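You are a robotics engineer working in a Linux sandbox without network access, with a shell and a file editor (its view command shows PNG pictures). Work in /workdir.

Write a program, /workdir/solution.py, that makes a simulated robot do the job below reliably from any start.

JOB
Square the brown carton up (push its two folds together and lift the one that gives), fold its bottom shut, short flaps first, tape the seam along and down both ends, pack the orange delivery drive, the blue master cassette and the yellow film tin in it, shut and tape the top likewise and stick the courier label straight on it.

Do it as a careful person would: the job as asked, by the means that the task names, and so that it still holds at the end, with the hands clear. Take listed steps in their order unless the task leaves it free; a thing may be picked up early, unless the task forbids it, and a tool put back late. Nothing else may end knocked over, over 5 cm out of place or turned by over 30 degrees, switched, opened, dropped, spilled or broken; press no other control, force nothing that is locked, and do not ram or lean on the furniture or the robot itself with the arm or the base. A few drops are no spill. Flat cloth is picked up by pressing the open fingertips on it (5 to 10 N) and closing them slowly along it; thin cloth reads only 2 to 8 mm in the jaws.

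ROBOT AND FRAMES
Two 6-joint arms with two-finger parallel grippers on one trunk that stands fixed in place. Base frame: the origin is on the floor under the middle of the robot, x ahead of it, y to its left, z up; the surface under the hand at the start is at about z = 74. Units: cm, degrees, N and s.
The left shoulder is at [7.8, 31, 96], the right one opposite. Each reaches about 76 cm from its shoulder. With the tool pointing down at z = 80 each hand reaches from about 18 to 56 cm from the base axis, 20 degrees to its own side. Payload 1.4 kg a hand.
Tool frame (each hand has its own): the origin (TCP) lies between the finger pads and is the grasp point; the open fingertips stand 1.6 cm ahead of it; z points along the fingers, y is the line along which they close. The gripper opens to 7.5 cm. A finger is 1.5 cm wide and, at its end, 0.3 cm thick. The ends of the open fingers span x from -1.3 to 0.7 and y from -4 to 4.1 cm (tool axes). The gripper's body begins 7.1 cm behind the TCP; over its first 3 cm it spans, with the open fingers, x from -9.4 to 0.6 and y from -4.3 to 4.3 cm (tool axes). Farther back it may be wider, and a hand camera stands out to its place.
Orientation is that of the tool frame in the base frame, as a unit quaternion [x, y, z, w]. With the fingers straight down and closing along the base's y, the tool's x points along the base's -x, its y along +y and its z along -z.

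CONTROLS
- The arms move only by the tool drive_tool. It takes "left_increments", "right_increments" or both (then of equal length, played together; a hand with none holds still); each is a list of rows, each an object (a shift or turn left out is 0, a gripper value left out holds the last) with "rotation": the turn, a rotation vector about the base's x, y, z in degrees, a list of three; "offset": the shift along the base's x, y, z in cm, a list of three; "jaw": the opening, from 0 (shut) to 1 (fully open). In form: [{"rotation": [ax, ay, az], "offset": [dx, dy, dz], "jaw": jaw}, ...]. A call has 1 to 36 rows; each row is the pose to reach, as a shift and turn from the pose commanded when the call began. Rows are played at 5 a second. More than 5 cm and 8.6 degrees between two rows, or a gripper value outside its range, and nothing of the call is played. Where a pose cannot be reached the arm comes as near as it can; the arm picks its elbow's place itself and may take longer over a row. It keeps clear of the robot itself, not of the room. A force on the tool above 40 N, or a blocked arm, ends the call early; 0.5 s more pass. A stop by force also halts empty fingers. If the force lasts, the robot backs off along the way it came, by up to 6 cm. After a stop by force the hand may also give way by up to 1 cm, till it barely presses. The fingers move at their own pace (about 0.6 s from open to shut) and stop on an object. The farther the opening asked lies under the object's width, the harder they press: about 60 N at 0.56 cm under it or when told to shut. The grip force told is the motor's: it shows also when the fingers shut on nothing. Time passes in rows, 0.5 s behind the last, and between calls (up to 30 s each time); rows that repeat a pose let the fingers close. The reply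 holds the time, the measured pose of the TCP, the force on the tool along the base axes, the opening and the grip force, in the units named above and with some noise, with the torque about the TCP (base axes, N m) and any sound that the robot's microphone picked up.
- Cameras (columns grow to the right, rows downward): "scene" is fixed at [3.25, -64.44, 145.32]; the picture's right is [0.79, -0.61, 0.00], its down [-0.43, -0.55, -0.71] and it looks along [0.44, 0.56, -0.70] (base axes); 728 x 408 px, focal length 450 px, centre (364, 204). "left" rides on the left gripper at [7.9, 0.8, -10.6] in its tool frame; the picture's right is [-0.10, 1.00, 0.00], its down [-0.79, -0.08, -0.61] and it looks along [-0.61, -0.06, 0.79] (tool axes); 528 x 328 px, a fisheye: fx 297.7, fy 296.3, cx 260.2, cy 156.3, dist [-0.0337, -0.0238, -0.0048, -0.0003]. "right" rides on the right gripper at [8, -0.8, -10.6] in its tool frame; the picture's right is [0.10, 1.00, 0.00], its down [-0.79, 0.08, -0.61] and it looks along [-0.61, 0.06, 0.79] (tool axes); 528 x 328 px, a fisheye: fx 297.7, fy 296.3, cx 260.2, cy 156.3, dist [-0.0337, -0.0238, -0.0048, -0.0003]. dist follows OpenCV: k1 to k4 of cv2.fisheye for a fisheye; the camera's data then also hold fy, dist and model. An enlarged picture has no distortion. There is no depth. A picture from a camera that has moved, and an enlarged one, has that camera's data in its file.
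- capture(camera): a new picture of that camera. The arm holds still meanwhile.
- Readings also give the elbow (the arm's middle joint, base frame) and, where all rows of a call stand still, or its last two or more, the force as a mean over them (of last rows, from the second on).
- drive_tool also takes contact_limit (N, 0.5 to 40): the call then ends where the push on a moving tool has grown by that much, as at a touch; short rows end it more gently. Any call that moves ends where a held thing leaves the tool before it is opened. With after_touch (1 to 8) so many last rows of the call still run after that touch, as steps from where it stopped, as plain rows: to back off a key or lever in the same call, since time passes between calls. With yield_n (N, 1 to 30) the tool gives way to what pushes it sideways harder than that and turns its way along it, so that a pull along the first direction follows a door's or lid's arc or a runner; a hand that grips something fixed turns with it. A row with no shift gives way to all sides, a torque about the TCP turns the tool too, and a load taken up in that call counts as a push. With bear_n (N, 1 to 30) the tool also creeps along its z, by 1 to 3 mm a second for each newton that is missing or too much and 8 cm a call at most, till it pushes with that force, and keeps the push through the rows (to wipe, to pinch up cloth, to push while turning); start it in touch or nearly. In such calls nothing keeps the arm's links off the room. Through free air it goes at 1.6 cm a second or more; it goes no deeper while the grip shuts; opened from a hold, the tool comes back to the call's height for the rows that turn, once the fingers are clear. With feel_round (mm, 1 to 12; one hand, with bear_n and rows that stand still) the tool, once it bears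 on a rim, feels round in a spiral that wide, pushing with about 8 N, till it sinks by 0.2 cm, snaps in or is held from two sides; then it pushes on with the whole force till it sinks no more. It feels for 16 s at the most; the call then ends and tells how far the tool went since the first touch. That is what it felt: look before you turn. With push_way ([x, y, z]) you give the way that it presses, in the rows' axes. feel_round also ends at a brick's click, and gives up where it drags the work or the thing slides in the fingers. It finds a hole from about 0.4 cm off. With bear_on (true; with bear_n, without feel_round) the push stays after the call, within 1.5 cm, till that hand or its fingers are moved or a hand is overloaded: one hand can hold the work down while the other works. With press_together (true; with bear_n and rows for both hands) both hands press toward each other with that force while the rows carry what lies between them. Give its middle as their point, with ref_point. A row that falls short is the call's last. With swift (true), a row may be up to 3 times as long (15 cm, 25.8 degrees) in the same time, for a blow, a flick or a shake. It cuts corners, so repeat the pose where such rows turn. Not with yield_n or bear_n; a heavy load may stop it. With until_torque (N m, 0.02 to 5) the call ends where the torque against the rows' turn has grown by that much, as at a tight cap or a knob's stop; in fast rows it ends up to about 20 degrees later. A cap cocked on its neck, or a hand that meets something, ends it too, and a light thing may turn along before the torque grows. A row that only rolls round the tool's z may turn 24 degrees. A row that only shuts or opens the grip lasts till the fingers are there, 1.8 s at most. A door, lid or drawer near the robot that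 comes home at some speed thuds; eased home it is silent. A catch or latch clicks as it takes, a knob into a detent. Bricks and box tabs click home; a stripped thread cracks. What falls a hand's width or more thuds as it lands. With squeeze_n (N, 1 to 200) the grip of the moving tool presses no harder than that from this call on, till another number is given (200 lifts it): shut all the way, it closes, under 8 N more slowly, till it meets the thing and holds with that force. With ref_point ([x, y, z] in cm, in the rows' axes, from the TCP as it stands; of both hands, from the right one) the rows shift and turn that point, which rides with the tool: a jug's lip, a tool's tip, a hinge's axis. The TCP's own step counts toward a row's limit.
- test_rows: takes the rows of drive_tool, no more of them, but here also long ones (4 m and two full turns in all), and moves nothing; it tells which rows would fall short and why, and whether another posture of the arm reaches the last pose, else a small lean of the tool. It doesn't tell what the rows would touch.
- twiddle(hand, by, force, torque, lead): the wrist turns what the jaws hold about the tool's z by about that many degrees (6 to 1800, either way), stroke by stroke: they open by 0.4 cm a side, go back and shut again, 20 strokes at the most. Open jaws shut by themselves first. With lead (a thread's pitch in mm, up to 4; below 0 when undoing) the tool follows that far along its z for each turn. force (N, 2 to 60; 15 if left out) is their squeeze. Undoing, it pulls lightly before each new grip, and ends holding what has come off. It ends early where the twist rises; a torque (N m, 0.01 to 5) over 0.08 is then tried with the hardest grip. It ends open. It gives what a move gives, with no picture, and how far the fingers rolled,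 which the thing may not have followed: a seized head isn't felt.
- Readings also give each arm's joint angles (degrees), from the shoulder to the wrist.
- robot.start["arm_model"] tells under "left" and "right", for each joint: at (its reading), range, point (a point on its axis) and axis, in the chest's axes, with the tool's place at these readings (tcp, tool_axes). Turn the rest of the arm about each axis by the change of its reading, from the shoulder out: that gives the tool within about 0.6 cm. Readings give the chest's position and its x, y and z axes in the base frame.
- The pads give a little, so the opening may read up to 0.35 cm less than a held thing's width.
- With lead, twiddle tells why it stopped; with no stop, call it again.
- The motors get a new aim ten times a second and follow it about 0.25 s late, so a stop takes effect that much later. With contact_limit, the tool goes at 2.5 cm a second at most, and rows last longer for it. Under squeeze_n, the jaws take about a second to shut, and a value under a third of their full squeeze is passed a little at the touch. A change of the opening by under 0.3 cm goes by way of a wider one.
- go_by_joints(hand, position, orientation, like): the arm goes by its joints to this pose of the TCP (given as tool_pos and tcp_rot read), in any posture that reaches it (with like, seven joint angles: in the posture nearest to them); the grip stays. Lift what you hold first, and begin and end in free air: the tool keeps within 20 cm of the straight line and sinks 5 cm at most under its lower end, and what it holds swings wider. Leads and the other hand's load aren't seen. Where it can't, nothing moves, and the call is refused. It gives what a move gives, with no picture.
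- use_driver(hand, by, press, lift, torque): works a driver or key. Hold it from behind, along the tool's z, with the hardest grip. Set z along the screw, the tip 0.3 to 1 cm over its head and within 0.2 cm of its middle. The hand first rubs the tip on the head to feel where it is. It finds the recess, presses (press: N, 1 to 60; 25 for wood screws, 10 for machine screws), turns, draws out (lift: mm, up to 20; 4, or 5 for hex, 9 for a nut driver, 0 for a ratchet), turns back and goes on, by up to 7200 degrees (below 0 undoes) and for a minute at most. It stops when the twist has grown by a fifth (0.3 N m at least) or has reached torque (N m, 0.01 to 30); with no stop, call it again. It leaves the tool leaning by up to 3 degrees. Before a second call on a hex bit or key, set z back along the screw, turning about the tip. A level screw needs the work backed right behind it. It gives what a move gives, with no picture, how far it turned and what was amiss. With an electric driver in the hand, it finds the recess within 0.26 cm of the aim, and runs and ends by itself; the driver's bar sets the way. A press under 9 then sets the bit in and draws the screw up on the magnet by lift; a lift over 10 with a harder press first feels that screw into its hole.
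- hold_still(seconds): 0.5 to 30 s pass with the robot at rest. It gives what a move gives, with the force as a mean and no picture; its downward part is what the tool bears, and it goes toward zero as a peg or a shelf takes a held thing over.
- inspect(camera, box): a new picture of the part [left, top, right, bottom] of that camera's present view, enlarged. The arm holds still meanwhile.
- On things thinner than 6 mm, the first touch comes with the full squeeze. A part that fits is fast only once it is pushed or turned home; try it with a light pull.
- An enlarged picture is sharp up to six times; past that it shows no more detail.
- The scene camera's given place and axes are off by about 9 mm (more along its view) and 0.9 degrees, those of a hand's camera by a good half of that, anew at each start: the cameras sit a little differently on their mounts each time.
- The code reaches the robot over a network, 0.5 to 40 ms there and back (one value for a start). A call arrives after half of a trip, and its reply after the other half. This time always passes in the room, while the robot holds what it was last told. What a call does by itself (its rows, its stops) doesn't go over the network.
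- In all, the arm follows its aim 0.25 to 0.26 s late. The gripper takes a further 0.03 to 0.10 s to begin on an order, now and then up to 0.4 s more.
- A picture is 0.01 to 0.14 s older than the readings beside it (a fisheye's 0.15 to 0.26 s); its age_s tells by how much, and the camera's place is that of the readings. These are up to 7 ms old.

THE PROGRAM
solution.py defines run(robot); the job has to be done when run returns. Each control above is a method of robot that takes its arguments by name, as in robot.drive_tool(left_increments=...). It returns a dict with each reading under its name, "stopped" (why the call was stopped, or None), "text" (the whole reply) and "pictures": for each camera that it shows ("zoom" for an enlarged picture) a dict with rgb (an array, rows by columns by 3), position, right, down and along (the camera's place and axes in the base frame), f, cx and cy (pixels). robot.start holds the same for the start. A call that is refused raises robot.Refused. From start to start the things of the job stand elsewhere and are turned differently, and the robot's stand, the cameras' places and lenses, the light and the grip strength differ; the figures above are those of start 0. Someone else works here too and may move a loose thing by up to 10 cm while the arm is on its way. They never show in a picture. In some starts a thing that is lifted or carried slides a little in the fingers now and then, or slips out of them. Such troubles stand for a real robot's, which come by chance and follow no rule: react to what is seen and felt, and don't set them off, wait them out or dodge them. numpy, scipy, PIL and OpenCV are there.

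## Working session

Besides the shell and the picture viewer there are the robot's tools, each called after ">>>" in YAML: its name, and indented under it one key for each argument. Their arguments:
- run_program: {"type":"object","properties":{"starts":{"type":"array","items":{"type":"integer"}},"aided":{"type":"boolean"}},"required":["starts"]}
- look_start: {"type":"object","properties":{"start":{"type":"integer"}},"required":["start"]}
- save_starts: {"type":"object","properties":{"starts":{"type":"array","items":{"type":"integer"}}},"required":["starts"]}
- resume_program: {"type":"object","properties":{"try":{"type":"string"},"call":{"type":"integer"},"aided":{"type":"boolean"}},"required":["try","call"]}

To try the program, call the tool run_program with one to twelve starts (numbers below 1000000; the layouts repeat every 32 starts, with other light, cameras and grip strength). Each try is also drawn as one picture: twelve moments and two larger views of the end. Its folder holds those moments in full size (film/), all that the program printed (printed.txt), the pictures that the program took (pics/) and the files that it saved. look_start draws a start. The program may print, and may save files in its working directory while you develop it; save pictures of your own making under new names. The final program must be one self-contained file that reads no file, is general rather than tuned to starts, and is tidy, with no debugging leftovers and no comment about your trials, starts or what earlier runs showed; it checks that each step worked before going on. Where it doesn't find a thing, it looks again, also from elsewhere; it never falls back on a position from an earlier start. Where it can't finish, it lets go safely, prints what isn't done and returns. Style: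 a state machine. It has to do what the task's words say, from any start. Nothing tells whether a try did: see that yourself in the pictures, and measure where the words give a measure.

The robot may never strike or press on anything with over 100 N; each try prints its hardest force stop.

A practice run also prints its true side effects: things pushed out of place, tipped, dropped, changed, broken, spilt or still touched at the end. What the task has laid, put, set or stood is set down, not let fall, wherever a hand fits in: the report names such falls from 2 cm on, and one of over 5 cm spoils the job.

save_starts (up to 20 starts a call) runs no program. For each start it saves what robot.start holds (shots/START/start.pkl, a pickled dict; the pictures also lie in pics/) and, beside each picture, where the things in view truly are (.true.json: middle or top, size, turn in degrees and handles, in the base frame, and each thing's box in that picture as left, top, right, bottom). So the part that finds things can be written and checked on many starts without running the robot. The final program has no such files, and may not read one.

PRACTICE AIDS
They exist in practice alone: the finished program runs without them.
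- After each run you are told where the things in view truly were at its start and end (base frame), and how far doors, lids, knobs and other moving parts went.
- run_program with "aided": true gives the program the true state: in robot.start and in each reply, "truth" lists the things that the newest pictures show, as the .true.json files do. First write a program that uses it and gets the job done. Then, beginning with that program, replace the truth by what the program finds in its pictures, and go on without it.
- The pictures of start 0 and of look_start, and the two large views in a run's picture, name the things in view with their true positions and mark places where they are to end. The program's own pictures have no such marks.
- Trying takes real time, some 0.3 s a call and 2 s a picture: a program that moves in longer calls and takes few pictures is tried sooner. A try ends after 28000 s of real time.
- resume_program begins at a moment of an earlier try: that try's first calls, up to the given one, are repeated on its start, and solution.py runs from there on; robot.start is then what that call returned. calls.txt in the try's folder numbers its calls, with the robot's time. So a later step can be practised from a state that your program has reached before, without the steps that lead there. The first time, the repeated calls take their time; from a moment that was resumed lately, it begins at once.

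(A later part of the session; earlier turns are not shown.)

```bash
cd /workdir && ls && wc -l src/*.py tools/*.py exp/*.py
```

```text
exp
pics
runs
shots
solution.py
src
start0
tmp
tools
  220 src/a_core.py
   40 src/b_camera.py
  114 src/z_dev.py
   14 tools/build.py
   45 tools/lib.py
   19 tools/mont.py
  135 tools/replica.py
   20 tools/rrun.py
   14 exp/e1.py
   25 exp/e10.py
   13 exp/e11.py
   15 exp/e12.py
   18 exp/e2.py
   24 exp/e3.py
   40 exp/e4.py
   24 exp/e5.py
   22 exp/e6.py
   16 exp/e7.py
   33 exp/e8.py
   22 exp/e9.py
  873 total
```

```bash
cd /workdir && cat src/a_core.py src/b_camera.py src/z_dev.py
```

```text
import math

import cv2
import numpy as np
from scipy.optimize import least_squares
from scipy.spatial.transform import Rotation

X, Y, Z = np.eye(3)
HANDS = ("left", "right")
DOWN = np.diag([-1.0, 1.0, -1.0])


def vec(*values):
    return np.array(values, float)


def unit(v):
    v = np.asarray(v, float)
    return v / np.linalg.norm(v)


def turn(axis, degrees):
    """Rotation matrix about an axis."""
    return cv2.Rodrigues(unit(axis) * math.radians(degrees))[0]


def from_rotvec(degrees):
    return cv2.Rodrigues(np.radians(np.asarray(degrees, float)))[0]


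def to_rotvec(matrix):
    return Rotation.from_matrix(matrix).as_rotvec(degrees=True)


def wrap(degrees, period=360.0):
    return (degrees + period / 2) % period - period / 2


def heading(v):
    return math.degrees(math.atan2(v[1], v[0]))


class Pose:
    """A rigid frame: origin p and axes R (as columns)."""

    def __init__(self, p=(0, 0, 0), R=np.eye(3)):
        self.p = np.array(p, float)
        self.R = np.array(R, float)

    def __matmul__(self, other):
        if isinstance(other, Pose):
            return Pose(self.p + self.R @ other.p, self.R @ other.R)
        return np.asarray(other, float) @ self.R.T + self.p

    def inv(self):
        return Pose(-self.R.T @ self.p, self.R.T)

    def shifted(self, offset):
        return Pose(self.p + offset, self.R)

    def turned(self, R, about):
        return Pose(about + R @ (self.p - about), R @ self.R)

    def toward(self, other, share):
        spin = from_rotvec(share * to_rotvec(other.R @ self.R.T))
        return Pose(self.p + share * (other.p - self.p), spin @ self.R)

    def gap(self, other):
        """Distance and angle to another pose."""
        return np.linalg.norm(other.p - self.p), np.linalg.norm(to_rotvec(other.R @ self.R.T))


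def placing(local, at, R):
    """The pose with axes R whose point `local` lies at `at`."""
    return Pose(np.asarray(at, float) - R @ np.asarray(local, float), R)


class ArmModel:
    """Kinematics of one arm in the base frame."""

    USED = [0, 1, 3, 4, 5, 6]
    STIFFNESS = np.radians([8000.0, 8000.0, 8000.0, 1000.0, 1000.0, 1000.0])  # N cm per degree

    def __init__(self, model, chest):
        self.at = np.array(model["at"], float)[self.USED]
        self.low, self.high = np.array(model["range"], float)[self.USED].T
        self.high[3] -= 6.0  # the wrist meets the forearm before its stop
        self.points = chest @ np.array(model["point"], float)[self.USED]
        self.axes = np.array([chest.R @ unit(model["axis"][k]) for k in self.USED])
        axes = Rotation.from_matrix(np.array(model["tool_axes"]).T).as_matrix()
        self.tool = chest @ Pose(model["tcp"], axes)

    def chain(self, joints):
        """Tool pose, and each joint's point and axis."""
        R, p = np.eye(3), np.zeros(3)
        points, axes = np.empty((6, 3)), np.empty((6, 3))
        for k, angle in enumerate(np.radians(joints - self.at)):
            points[k], axes[k] = R @ self.points[k] + p, R @ self.axes[k]
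            R = R @ cv2.Rodrigues(self.axes[k] * angle)[0]
            p = points[k] - R @ self.points[k]
        return Pose(p, R) @ self.tool, points, axes

    def solve(self, goal, seed, margin=2.0):
        """Joint angles for a pose, place before turn, and the degrees (1 mm as one) that they miss it by."""
        low, high = self.low + margin, self.high - margin
        joints = np.clip(seed, low, high)
        for _ in range(30):
            pose, points, axes = self.chain(joints)
            spin = cv2.Rodrigues(goal.R @ pose.R.T)[0].ravel()
            error = np.concatenate([goal.p - pose.p, 3.0 * spin])
            J = np.vstack([np.cross(axes, pose.p - points).T, 3.0 * axes.T])
            push = J.T @ error
            for _ in range(2):
                step = np.degrees(np.linalg.solve(J.T @ J + (0.05 + error @ error) * np.eye(6), push))
                held = ((joints <= low) & (step < 0)) | ((joints >= high) & (step > 0))
                if not held.any():
                    break
                J[:, held], push[held] = 0.0, 0.0
            if np.abs(step).max() < 0.02:
                break
            joints = np.clip(joints + step * min(1.0, 25.0 / np.abs(step).max()), low, high)
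        return joints, 10 * np.linalg.norm(error[:3]) + math.degrees(np.linalg.norm(spin))

    def room(self, joints):
        """Degrees left to the nearest joint limit."""
        return min((joints - self.low).min(), (self.high - joints).min())


class Arms:
    """Both arms: keeps the last readings and the poses last commanded, and plays paths."""

    def __init__(self, robot):
        self.robot = robot
        self.reading = robot.start
        chest = Pose(robot.start["chest position"], np.array(robot.start["chest axes"]).T)
        self.model = {h: ArmModel(robot.start["arm_model"][h], chest) for h in HANDS}
        self.aim = {h: self.pose(h) for h in HANDS}

    def pose(self, hand):
        axes = Rotation.from_quat(self.reading[hand + "_tcp_rot"]).as_matrix()
        return Pose(self.reading[hand + "_tool_pos"], axes)

    def joints(self, hand):
        return np.array(self.reading[hand + "_joint angles"], float)[ArmModel.USED]

    def force(self, hand):
        return np.array(self.reading.get(hand + "_mean force", self.reading[hand + "_force"]), float)

    def width(self, hand):
        return self.reading[hand + "_width"]

    def pushing(self, hand, pose, force, point=(0, 0, 0)):
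        """The aim at which the soft arm rests at `pose` while its tool point exerts `force`."""
        model = self.model[hand]
        joints, _ = model.solve(pose, self.joints(hand), 4.0)
        rest, points, axes = model.chain(joints)
        torques = np.cross(axes, rest @ point - points) @ np.asarray(force, float)
        return model.chain(joints + torques / model.STIFFNESS)[0]

    def felt(self, hand, point=(0, 0, 0)):
        """The force on a tool point, from how far the joints have given way."""
        model, joints = self.model[hand], self.joints(hand)
        pose, points, axes = model.chain(joints)
        given = joints - model.solve(self.aim[hand] @ self.pose(hand).inv() @ pose, joints, 0.0)[0]
        levers = np.cross(axes, pose @ point - points) / model.STIFFNESS[:, None]
        return np.linalg.lstsq(levers, given, rcond=None)[0]

    def within_reach(self, hand, poses):
        """The poses, each leaned as far as the joint limits demand."""
        model, joints, reached = self.model[hand], self.joints(hand), []
        for pose in poses:
            joints, miss = model.solve(pose, joints, 3.0)
            reached.append(pose if miss < 0.3 else model.chain(joints)[0])
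        return reached

    def play(self, rows, jaws=None, **options):
        """Play rows of poses, {hand: [Pose]}; returns why the arms stopped early, or None."""
        jaws = jaws or {}
        rows = {hand: self.within_reach(hand, poses) for hand, poses in rows.items()}
        count = len(next(iter(rows.values())))
        size = math.ceil(count / math.ceil(count / 36))
        for first in range(0, count, size):
            call = {}
            for hand, poses in rows.items():
                begin = self.aim[hand]
                call[hand + "_increments"] = [
                    {"offset": (pose.p - begin.p).tolist(),
                     "rotation": to_rotvec(pose.R @ begin.R.T).tolist(),
                     **({"jaw": float(jaws[hand])} if hand in jaws else {})}
                    for pose in poses[first:first + size]]
            self.reading = self.robot.drive_tool(**call, **options)
            stopped = self.reading["stopped"] or ("out of reach" if "out of reach" in self.reading["text"] else None)
            for hand, poses in rows.items():
                self.aim[hand] = self.pose(hand) if stopped else poses[first:first + size][-1]
            if stopped:
                return stopped
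        return None

    def move(self, left=None, right=None, speed=15.0, spin=38.0, jaws=None, dwell=0, **options):
        """Go straight through waypoints (a pose or a list for each hand) at cm/s and degrees/s."""
        paths = {hand: [self.aim[hand]] + (path if isinstance(path, list) else [path])
                 for hand, path in zip(HANDS, (left, right)) if path is not None}
        legs = max(len(path) for path in paths.values())
        paths = {hand: path + path[-1:] * (legs - len(path)) for hand, path in paths.items()}
        clock = [0.0]
        for k in range(1, legs):
            gaps = np.array([path[k - 1].gap(path[k]) for path in paths.values()])
            clock.append(clock[-1] + max((gaps / (speed, spin)).max(), 1e-3))
        count = math.ceil(5 * clock[-1])
        places = np.interp(np.arange(1, count + 1) / count * clock[-1], clock, np.arange(legs))
        rows = {hand: [] for hand in paths}
        for place in list(places) + [legs - 1] * dwell:
            k = min(int(place), legs - 2)
            for hand, path in paths.items():
                rows[hand].append(path[k].toward(path[k + 1], place - k))
        return self.play(rows, jaws, **options)

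    def grip(self, rows=1, options=None, **jaws):
        """Set the jaws (0 shut to 1 open) with the arms at rest."""
        return self.play({hand: [self.aim[hand]] * rows for hand in jaws}, jaws, **(options or {}))
class View:
    """A picture with its camera."""

    def __init__(self, picture):
        self.rgb = np.ascontiguousarray(picture["rgb"])
        axes = np.array([picture["right"], picture["down"], picture["along"]], float).T
        self.pose = Pose(picture["position"], Rotation.from_matrix(axes).as_matrix())
        self.focal = vec(picture["f"], picture.get("fy", picture["f"]))
        self.centre = vec(picture["cx"], picture["cy"]) - 0.5
        self.dist = np.array(picture["dist"], float) if picture.get("model") == "fisheye" else None

    def _bent(self, angle):
        return angle * np.polyval([*self.dist[::-1], 1.0], angle ** 2)

    def project(self, points, pose=None):
        """Pixels of base-frame points."""
        local = (pose or self.pose).inv() @ points
        if self.dist is None:
            return local[..., :2] / np.maximum(local[..., 2:], 1e-3) * self.focal + self.centre
        radius = np.maximum(np.linalg.norm(local[..., :2], axis=-1, keepdims=True), 1e-9)
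        angle = np.minimum(np.arctan2(radius, local[..., 2:]), 1.35)
        return local[..., :2] / radius * self._bent(angle) * self.focal + self.centre

    def rays(self, pixels):
        flat = (np.asarray(pixels, float) - self.centre) / self.focal
        if self.dist is not None:
            radius = np.maximum(np.linalg.norm(flat, axis=-1, keepdims=True), 1e-9)
            angles = np.linspace(0, 1.35, 300)
            flat = flat / radius * np.tan(np.interp(radius, self._bent(angles), angles))
        return np.concatenate([flat, np.ones_like(flat[..., :1])], -1) @ self.pose.R.T

    def on_level(self, pixels, height):
        """Where the pixels' rays meet a level plane."""
        rays = self.rays(pixels)
        return self.pose.p + rays * (height - self.pose.p[2]) / np.minimum(rays[..., 2:], -1e-3)

    def sample(self, points, image=None):
        """The picture's colours at a grid of base-frame points; black outside it."""
        pixels = self.project(points).astype(np.float32)
        return cv2.remap(self.rgb if image is None else image, pixels, None, cv2.INTER_LINEAR)

# ---------------- development only ----------------
import pickle, os, time, glob
np.set_printoptions(precision=2, suppress=True, linewidth=200)
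_LOG = None
def log(*a):
    global _LOG
    if _LOG is None: _LOG = open('log.txt', 'a')
    print(*a, file=_LOG, flush=True)

class Spy:
    """Wraps robot: numbers calls, keeps truth, saves everything."""
    def __init__(self, robot, resume=None):
        self._r = robot; self.Refused = robot.Refused; self.start = dict(robot.start); self.n = 0
        self.T = {}; self.rec = []; self.saved = None
        if resume:
            d = glob.glob('/workdir/runs/%03d_*' % resume[0])[0]; self.n = resume[1]
            self.rec = [r for r in pickle.load(open(d + '/rec.pkl', 'rb')) if r['n'] <= self.n]
            if 'arm_model' not in self.start: self.start['arm_model'] = self.rec[0]['reply']['arm_model']
            for r in self.rec:
                self._truth(r['reply'])
            for r in self.rec[::-1]:
                if 'left_tool_pos' in r['reply']:
                    for k, v in r['reply'].items(): self.start.setdefault(k, v)
                    break
            self.saved = self.rec[-1].get('state')
        else:
            self.rec.append(dict(n=0, name='start', args={}, reply=self._strip(self.start)))
        self._truth(self.start)
    def _strip(self, r):
        r = dict(r); r['pictures'] = {c: {k: v for k, v in p.items() if k != 'rgb'} for c, p in r.get('pictures', {}).items()}
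        return r
    def _truth(self, r):
        self.fresh = set()
        for t in r.get('truth', []) or []:
            n = t['name'].replace('brown carton ', '').replace('brown ', ''); self.T[n] = t; self.fresh.add(n)
    def __getattr__(self, name):
        f = getattr(self._r, name)
        def call(**k):
            try: r = f(**k)
            except self.Refused as e:
                self.n += 1; log('REFUSED', name, e); raise
            self.n += 1; self._truth(r)
            self.rec.append(dict(n=self.n, name=name, args=k, reply=self._strip(r)))
            for c, p in r.get('pictures', {}).items():
                os.makedirs('my', exist_ok=True); cv2.imwrite('my/%03d_%s.png' % (self.n, k.get('camera', c)), p['rgb'][:, :, ::-1])
            if r.get('stopped'): log('  #%d stopped: %s' % (self.n, r['stopped']))
            for line in r['text'].split('\n'):
                if not line.startswith(('t:', 'left_', 'right_', 'chest', 'taken', 'stops so far')) and 'joints allow' not in line and 'times; it' not in line and line != r.get('stopped'): log('  #%d' % self.n, line[:200])
            return r
        return call
    def mark(self, state):
        self.rec[-1]['state'] = state
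    def save(self):
        pickle.dump(self.rec, open('rec.pkl', 'wb'))
    def carton(self):
        T = self.T
        def a(n): return ('%d' % T[n]['now'] + ('' if n in self.fresh else '?')) if n in T else '-'
        if 'left wall' not in T: return ''
        try: B, th = true_box(T, self.fresh)
        except Exception: return 'box?'
        return ('box %s y%.0f r%.0f p%.0f th%.0f bot %s top %s' % (','.join('%.1f' % x for x in B.p), heading(B.R[:, 0]) - 90, math.degrees(math.asin(B.R[2, 0])), math.degrees(math.atan2(B.R[2, 1], B.R[2, 2])), th,
            '/'.join(a(w + ' bottom flap') for w in ('left', 'right', 'front', 'back')), '/'.join(a(w + ' top flap') for w in ('left', 'right', 'front', 'back')))).replace('/0?', '/0').replace(' 0?', ' 0').replace(' bot 0/0/0/0', '').replace(' top 0/0/0/0', '')

POINT={h:vec(-0.3,0,1.6) for h in HANDS}
def show(A, tag='', hands=HANDS, box=True):
    s = A.robot
    s.mark({'aim': {h: (A.aim[h].p, A.aim[h].R) for h in HANDS}})
    t = '#%d t%.0f %s ' % (s.n, A.reading['t'], tag)
    for h in hands:
        P = A.pose(h); t += '%s %s r%.0f F%s w%.1f| ' % (h[0].upper(), ','.join('%.1f' % x for x in P @ POINT[h]), P.gap(A.aim[h])[1], ','.join('%d' % round(x) for x in A.felt(h, POINT[h])), A.width(h))
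    log(t, s.carton() if box else '')

def begin(robot, resume=None):
    s = Spy(robot, resume); A = Arms(s)
    if s.saved: A.aim = {h: Pose(*s.saved['aim'][h]) for h in HANDS}
    elif resume: log('no saved aim')
    return s, A

def proj(p,P):
    d=P-p['position']; z=d@p['along']; return p['cx']+p['f']*(d@p['right'])/z, p['cy']+p['f']*(d@p['down'])/z
def snap(s,c,cm=22):
    sc=s.rec[0]['reply']['pictures']['scene']; c=np.array(c,float)
    w=min(203,cm*sc['f']/((c-sc['position'])@sc['along']))
    u,v=proj(sc,c); u=min(max(u,w*1.78),728-w*1.78); v=min(max(v,w),408-w)
    return s.inspect(camera='scene',box=[int(u-w*1.78),int(v-w),int(u+w*1.78),int(v+w)])

def true_box(T, names=None):
    """Carton frame from truth: x to left wall, y front->back, z to top; origin at centre. Returns pose, shear angle."""
    names = names if names is not None else T
    th = next((T[w]['now'] if w != 'back wall' else 180 - T[w]['now'] for w in ('left wall', 'right wall', 'back wall') if w in names), T['left wall']['now'])
    d = vec(-math.cos(math.radians(th)), math.sin(math.radians(th)), 0); n = vec(d[1], -d[0], 0)
    mid = {'front': -6.5 * d - .175 * Y, 'back': 6.5 * d + .175 * Y, 'left': 10 * X + .175 * n, 'right': -10 * X - .175 * n}
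    a, b = [], []
    for k, m in mid.items():
        w = 'carton' if k == 'front' else k + ' wall'
        if w in names: a.append(m); b.append(T[w]['centre'])
        for e, sg in (('top', 1), ('bottom', -1)):
            f = '%s %s flap' % (k, e)
            if f in names: a.append(m + sg * (4.8 if k in ('front', 'back') else 4.45) * Z); b.append(T[f]['pivot'])
    a, b = np.array(a), np.array(b)
    R = Rotation.align_vectors(b - b.mean(0), a - a.mean(0))[0].as_matrix()
    return Pose(b.mean(0) - R @ a.mean(0), R), th

TIP=vec(-0.3,0,1.6)
SIDE={'left':1,'right':-1}
def HP(A,h,p,b=0,phi=0,roll=0,yaw=0,f=(0,0,0),pt=TIP):
    sg=SIDE[h]; POINT[h]=pt
    return A.pushing(h,placing(pt,p,turn(Z,yaw)@turn(Y,-phi)@turn(X,-sg*b)@turn(Z,-sg*roll)@DOWN),f,pt)
def rep(A,t,hands=HANDS):
    s=A.robot; s.mark({'aim': {h: (A.aim[h].p, A.aim[h].R) for h in HANDS}})
    try: B,th=true_box(s.T,s.fresh)
    except Exception: B=Pose()
    log('#%d %s'%(s.n,t),' '.join('%s[%s] F%s|'%(h[0].upper(),','.join('%.1f'%x for x in B.inv()@(A.pose(h)@POINT[h])),','.join('%d'%round(x) for x in A.felt(h,POINT[h]))) for h in hands),s.carton())
```

```bash
cd /workdir && cat tools/build.py tools/lib.py tools/last.sh tools/mont.py tools/rrun.py && cat exp/e5.py exp/e11.py exp/e12.py exp/e3.py
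```

```text
import sys,glob
# build.py exp/file.py [run call]
src=''.join(open(f).read()+'\n\n' for f in sorted(glob.glob('/workdir/src/*.py')))
res=(int(sys.argv[2]),int(sys.argv[3])) if len(sys.argv)>3 else None
src+='\nREPLICA=False\nRESUME=%r\n'%(res,)+open(sys.argv[1]).read()+'''

def run(robot):
    s, A = begin(robot, RESUME)
    try: main(s, A)
    except Exception:
        import traceback; log(traceback.format_exc())
    finally: s.save()
'''
open('/workdir/solution.py','w').write(src); compile(src,'solution.py','exec')
import glob as _g
for _f in sorted(_g.glob('/workdir/src/*.py')): exec(compile(open(_f).read(),_f,'exec'))
import json
def load_start(n):
    d=pickle.load(open(f'/workdir/shots/{n}/start.pkl','rb')); T={}
    for c in ['scene','left','right']:
        for t in json.load(open(f'/workdir/shots/{n}/pics/000_{c}.true.json'))['things']: T[t['name'].replace('brown carton ','').replace('brown ','')]=t
    return d,T
def rundir(n): return glob.glob('/workdir/runs/%03d_*'%n)[0]
def load_rec(n): return {r['n']:r for r in pickle.load(open(rundir(n)+'/rec.pkl','rb'))}
def load_pic(n,k,rec=None):
    r=(rec or load_rec(n))[k]; p=dict(next(iter(r['reply']['pictures'].values())))
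    p['rgb']=cv2.imread(glob.glob(rundir(n)+'/my/%03d_*.png'%k)[0])[:,:,::-1].copy(); return p
def truth_of(r): return {t['name'].replace('brown carton ','').replace('brown ',''):t for t in r['reply'].get('truth',[])}
_d,_=load_start(0)
MODEL={h:ArmModel(_d['arm_model'][h],Pose(_d['chest position'])) for h in HANDS}
def ortho(V,frame,xr,yr,ppc,grid=1):
    xs=np.arange(xr[0],xr[1],1/ppc); ys=np.arange(yr[0],yr[1],1/ppc)
    g=np.stack([*np.meshgrid(xs,ys),np.zeros((len(ys),len(xs)))],-1)
    im=V.sample(frame@g)[:,:,::-1].copy(); ov=im.copy()
    if grid:
        for x in range(int(math.ceil(xr[0]/grid))*grid,int(xr[1])+1,grid):
            k=int((x-xr[0])*ppc); cv2.line(ov,(k,0),(k,9999),(0,255,0),1); cv2.putText(im,str(x),(k,10),0,.33,(255,255,0))
        for y in range(int(math.ceil(yr[0]/grid))*grid,int(yr[1])+1,grid):
            k=int((y-yr[0])*ppc); cv2.line(ov,(0,k),(9999,k),(0,255,0),1); cv2.putText(im,str(y),(0,k),0,.33,(255,255,0))
    return cv2.addWeighted(im,.8,ov,.2,0)
import sys; sys.path.insert(0,'/workdir/tools')
from mont import mont
def tool_of(y,h): return Pose(y[h+'_tool_pos'],Rotation.from_quat(y[h+'_tcp_rot']).as_matrix())
TIP=vec(-.3,0,1.6)
def feas(h,P,seed=None,floor=74.5):
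    M=MODEL[h]; q,miss=M.solve(P,M.at if seed is None else seed,4.0)
    if miss>0.5: return None,'ik'
    _,pts,_=M.chain(q)
    balls=[(P@vec(8.7,0,-11.6),2.0),(P@vec(-4.4,0,-14),3.2),(P@vec(-4.4,0,-19),3.5),(pts[3],4.5),(pts[4],4)]+[(P@vec(x,y,-8),.5) for x in(1,-10) for y in(-4.5,4.5)]
    for p,r in balls:
        if p[2]-r<floor: return None,'table'
    if body_gap(M,q)<0: return None,'body'
    return q,''

def body_gap(M,q):
    P,pts,_=M.chain(q); g=[]
    for p,r in ((P@vec(8.7,0,-11.6),4.1),(pts[3],7.3),(pts[4],7.3),(P@vec(-4.4,0,-18),5.5),(P@vec(-4.4,0,-8),6.7)):
        g.append(np.hypot(max(p[0]-14.2,0),max(p[2]-84.5,0))-r); g.append(np.linalg.norm(np.r_[(p-pts[0])[:2],max(0,p[2]-96)])-5-r)
    return min(g)
#!/bin/bash
# last.sh [cols] [scale]: log of the newest run, montage of its pictures
cd /workdir; d=$(ls -d runs/* | tail -1); date +%H:%M; echo $d; cat $d/log.txt
ls $d/my/*.png >/dev/null 2>&1 && python3 tools/mont.py tmp/a.png $d/my/*.png -c ${1:-2} -s ${2:-1}
true
import sys,cv2,numpy as np
def mont(files,out,cols=2,scale=1.0,crop=None,label=True):
    ims=[]
    for f in files:
        im=cv2.imread(f) if isinstance(f,str) else f
        if crop: im=im[crop[1]:crop[3],crop[0]:crop[2]]
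        im=cv2.resize(im,None,fx=scale,fy=scale,interpolation=cv2.INTER_CUBIC if scale>1 else cv2.INTER_AREA)
        if label and isinstance(f,str): cv2.putText(im,f[-28:],(3,12),0,0.4,(0,255,255),1)
        ims.append(im)
    h=max(i.shape[0] for i in ims);w=max(i.shape[1] for i in ims)
    rows=(len(ims)+cols-1)//cols
    M=np.zeros((rows*h,cols*w,3),np.uint8)
    for k,i in enumerate(ims):
        M[k//cols*h:k//cols*h+i.shape[0],k%cols*w:k%cols*w+i.shape[1]]=i
    cv2.imwrite(out,M)
if __name__=='__main__':
    import argparse
    a=argparse.ArgumentParser();a.add_argument('out');a.add_argument('files',nargs='+');a.add_argument('-c',type=int,default=2);a.add_argument('-s',type=float,default=1);a.add_argument('--crop',type=int,nargs=4)
    a=a.parse_args();mont(a.files,a.out,a.c,a.s,a.crop)
# rrun.py exp.py start[:seed[:err]] ... [-q] [k=v]
import sys; exec(open('/workdir/tools/replica.py').read())
os.chdir('/workdir/tmp'); quiet='-q' in sys.argv; PAR={a.split('=')[0]:float(a.split('=')[1]) for a in sys.argv if '=' in a}
OUT=[]
def log(*a): OUT.append(' '.join(str(x) for x in a))
def snap(s,c,cm=22,az=-150,el=25):
    if not quiet: s._r.view(c,az,el,span=cm*1.2)
RESUME=None; REPLICA=True
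exec(compile(open('/workdir/'+sys.argv[1]).read(),sys.argv[1],'exec'))
def one(a):
    OUT.clear(); v=a.split(':'); R=Replica(int(v[0]),int(v[1]) if len(v)>1 else 0,float(v[2]) if len(v)>2 else float(len(v)>1),**PAR)
    s,A=begin(R)
    try: main(s,A)
    except Exception as e:
        import traceback; log('!',traceback.format_exc()[-500:] if not quiet else repr(e))
    if R.frames: mont(R.frames,'/workdir/tmp/a.png',cols=min(4,len(R.frames)))
    return '\n'.join(['== %s %s'%(a,' '.join('%s %.3g'%kv for kv in R.P.items()))]+OUT) if not quiet else a+' '+' ; '.join(l.strip() for l in OUT if l.startswith('!') or 'stopped' in l or ('-h' in sys.argv and 'HIT' in l))
import multiprocessing as mp
with mp.Pool(2) as p:
    for o in p.imap(one,[a for a in sys.argv[2:] if a[0].isdigit()]): print(o,flush=True)
TIP=vec(-0.3,0,1.6)
def main(s,A):
    G=Pose((48.7,-35.6,76.9),turn(Z,4))
    hold=Pose((-6,-1.7,0.0),turn(Y,-42)@DOWN); ROLLER=vec(14.1,-5,0); pt=hold.inv()@ROLLER
    def rep(t):
        show(A,t,['right'],0); g=s.T.get('red tape gun'); E=A.pose('right')@hold.inv()
        log('    F',np.round(A.force('right'),1),A.reading['right_wrist_torque'],'exp',E.p,{k:(np.round(v,2).tolist() if not isinstance(v,str) else v) for k,v in g.items() if k in('centre','yaw','tilt','handles')} if 'red tape gun' in s.fresh else None)
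    A.move(right=(G@hold).shifted(8*Z),jaws={'right':0.6}); A.move(right=G@hold,speed=6); rep('at'); log(s.T.get('red tape gun'),list(s.T))
    A.grip(right=0); rep('shut'); s.capture(camera='right') if not REPLICA else 0
    A.move(right=(G@hold).shifted(10*Z),speed=6); rep('up'); snap(s,G.p+8*Z)
    POINT['right']=pt
    def P(p,a,f=(0,0,0)): return A.pushing('right',placing(ROLLER,p,turn(Y,-a)@np.array([-Z,X,-Y]).T)@hold,f,pt)
    A.move(right=[P((52,-22,86),50),P((47,-15,80),15)],left=placing(TIP,(38,2,77),turn(X,-25)@DOWN),jaws={'left':0}); rep('over')
    A.move(left=A.pushing('left',placing(TIP,(38,2,74.8),turn(X,-25)@DOWN),-12*Z,TIP),speed=4); snap(s,vec(47,-15,88))
    for z in (77.5,76.3,75.5):
        A.move(right=P((47,-15,z),15),speed=3); rep('z%.1f'%z)
    snap(s,vec(45,-15,78),10)
    for x in (44,40,36,32):
        A.move(right=P((x,-15,75.5),15),speed=5); rep('x%.1f'%x)
    snap(s,vec(42,-15,78),12)
    for z in (78,82):
        A.move(right=P((32,-15,z),15),speed=3); rep('z%.1f'%z)
    snap(s,vec(42,-15,78),12); log([ (k,v) for k,v in s.T.items() if 'tape' in k])
    s.capture(camera='right') if not REPLICA else 0
def main(s,A):
    l=A.pose('left')@TIP; r=A.pose('right')@TIP; m=(l+r)/2; d0=(r-l)/2; n=np.linalg.norm(d0); d1=n*unit(vec(2.7,-10,0))
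    def hold(p,d,phi,b=48,f=3,yaw=0,fz=0):
        return {h:HP(A,h,p-SIDE[h]*d,b,phi,0,yaw,SIDE[h]*f*unit(d)+fz*Z) for h in HANDS}
    end=vec(41,-9,95.2)
    for k in (0.3,0.6,0.85,1):
        A.move(**hold(m+(end-m)*k,n*unit(d0+(d1-d0)*k*k),30-15*k,yaw=8-8*k),speed=6); rep(A,'k%.1f'%k)
    end[2]=93.2; A.move(**hold(end,d1,15),speed=4); rep(A,'down'); snap(s,end-8*Z,16)
    for a in (20,40,60,80,92):
        c,sn=math.cos(math.radians(a)),math.sin(math.radians(a)); p=end.copy(); p[2]=89.7+3.5*c+0.5*sn
        A.move(**hold(p,d1+3.5*sn*Y,15,48-a*0.25,f=5*c,fz=-4*sn),speed=4); rep(A,'a%d'%a)
    snap(s,end-8*Z,16)
    A.move(**{h:A.aim[h].shifted(vec(0,SIDE[h]*8,7)) for h in HANDS},speed=5); rep(A,'off'); snap(s,end-8*Z,16)
def main(s,A):
    def at(B,a,f,out=0,lv=5.6):
        yaw=heading(B.R[:,0])-90; v=B.R[:,0]; w=np.cross(v,Z); c,sn=math.cos(math.radians(a)),math.sin(math.radians(a)); o={}
        for h in HANDS:
            e=SIDE[h]*v; n=c*e+sn*Z
            o[h]=HP(A,h,B.p+10.17*e+4.45*Z+lv*(c*Z-sn*e)+(0.4+out)*n-(1+SIDE[h]*0.7)*w,np.interp(a,(25,90,130),(40,18,12)),20,0,yaw,-f*n)
        return o
    def go(K,sp=6): A.move(**{h:[k[h] for k in K] for h in HANDS},speed=sp)
    for top in (70,90,110,130):
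        B,th=true_box(s.T,s.fresh); a0=s.T['right bottom flap']['now']
        go([at(B,a0,0,3),at(B,a0,0,0.5)],10)
        go([at(B,a,min(0.27*(a-a0),3+0.07*a)) for a in np.linspace(a0,top,6)]); rep(A,'top%d'%top)
        if top==130: snap(s,B.p+4*Z,13); s.capture(camera='right')
        go([at(B,a,0) for a in np.linspace(top,top-40,4)]+[at(B,top-40,0,2)]); rep(A,'rest')
    snap(s,B.p+4*Z,13)
TIP=vec(-0.3,0,1.6)
def main(s,A):
    c=s.T['carton']; F=vec(*c['centre'][:2],74); yaw=c['yaw']+90
    Rz=turn(Z,yaw); w=Rz@X; u=-Rz@Y
    a=F-10*u+0.3*Z
    def E(ang): return u*math.cos(math.radians(ang))+Z*math.sin(math.radians(ang))
    def L(p,t,f=(0,0,0)): return A.pushing('left',placing(TIP,p,Rz@turn(X,-t)@turn(Y,-10)@DOWN),f,TIP)
    def R(p,t,f=(0,0,0)): return A.pushing('right',placing(TIP,p,Rz@turn(X,t)@turn(Y,-10)@DOWN),f,TIP)
    B,th=true_box(s.T); log(B.inv()@(A.pose('right')@TIP),B.inv()@(A.pose('left')@TIP))
    def C(th): return a+20*u+12.3*E(th)+0.6*E(th-90)
    A.move(left=L(a-0.4*u+0.9*Z,56,2*u),right=R(C(105)+0.5*Z,0,-2.5*E(35)),speed=6); show(A,'up')
    a=a+12*u+3*w
    A.move(left=L(a-0.4*u+0.9*Z,56,2*u),right=R(C(105)+0.5*Z,0,-2.5*E(35)),speed=6); show(A,'shift')
    A.move(left=L(a-0.4*u+0.4*Z,60,2*u),right=R(C(122),5,-4*E(50)),speed=6); show(A,'122'); snap(s,a+10*u+6*Z)
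    A.move(left=[L(a-4*u+1*Z,60)],right=R(C(130),5,-4*E(70)),speed=6); show(A,'130')
    A.move(left=[L(a-10*u+4*Z,56),L(a-17*u+8*Z,50)]); show(A,'left away',['right'])
    for th in (150,170):
        A.move(right=R(C(th),0,-4*E(75)),speed=6); show(A,'%d'%th,['right'])
    snap(s,a+10*u+6*Z)
    for th in (150,130,110,90):
        A.move(right=R(C(th)+0.3*Z,0),speed=6); show(A,'%d'%th,['right'])
    A.move(right=R(C(80)+4*Z,0),speed=6); show(A,'off',[])
    for k in (2,5):
        A.reading=s.hold_still(seconds=k); show(A,'wait',[])
```

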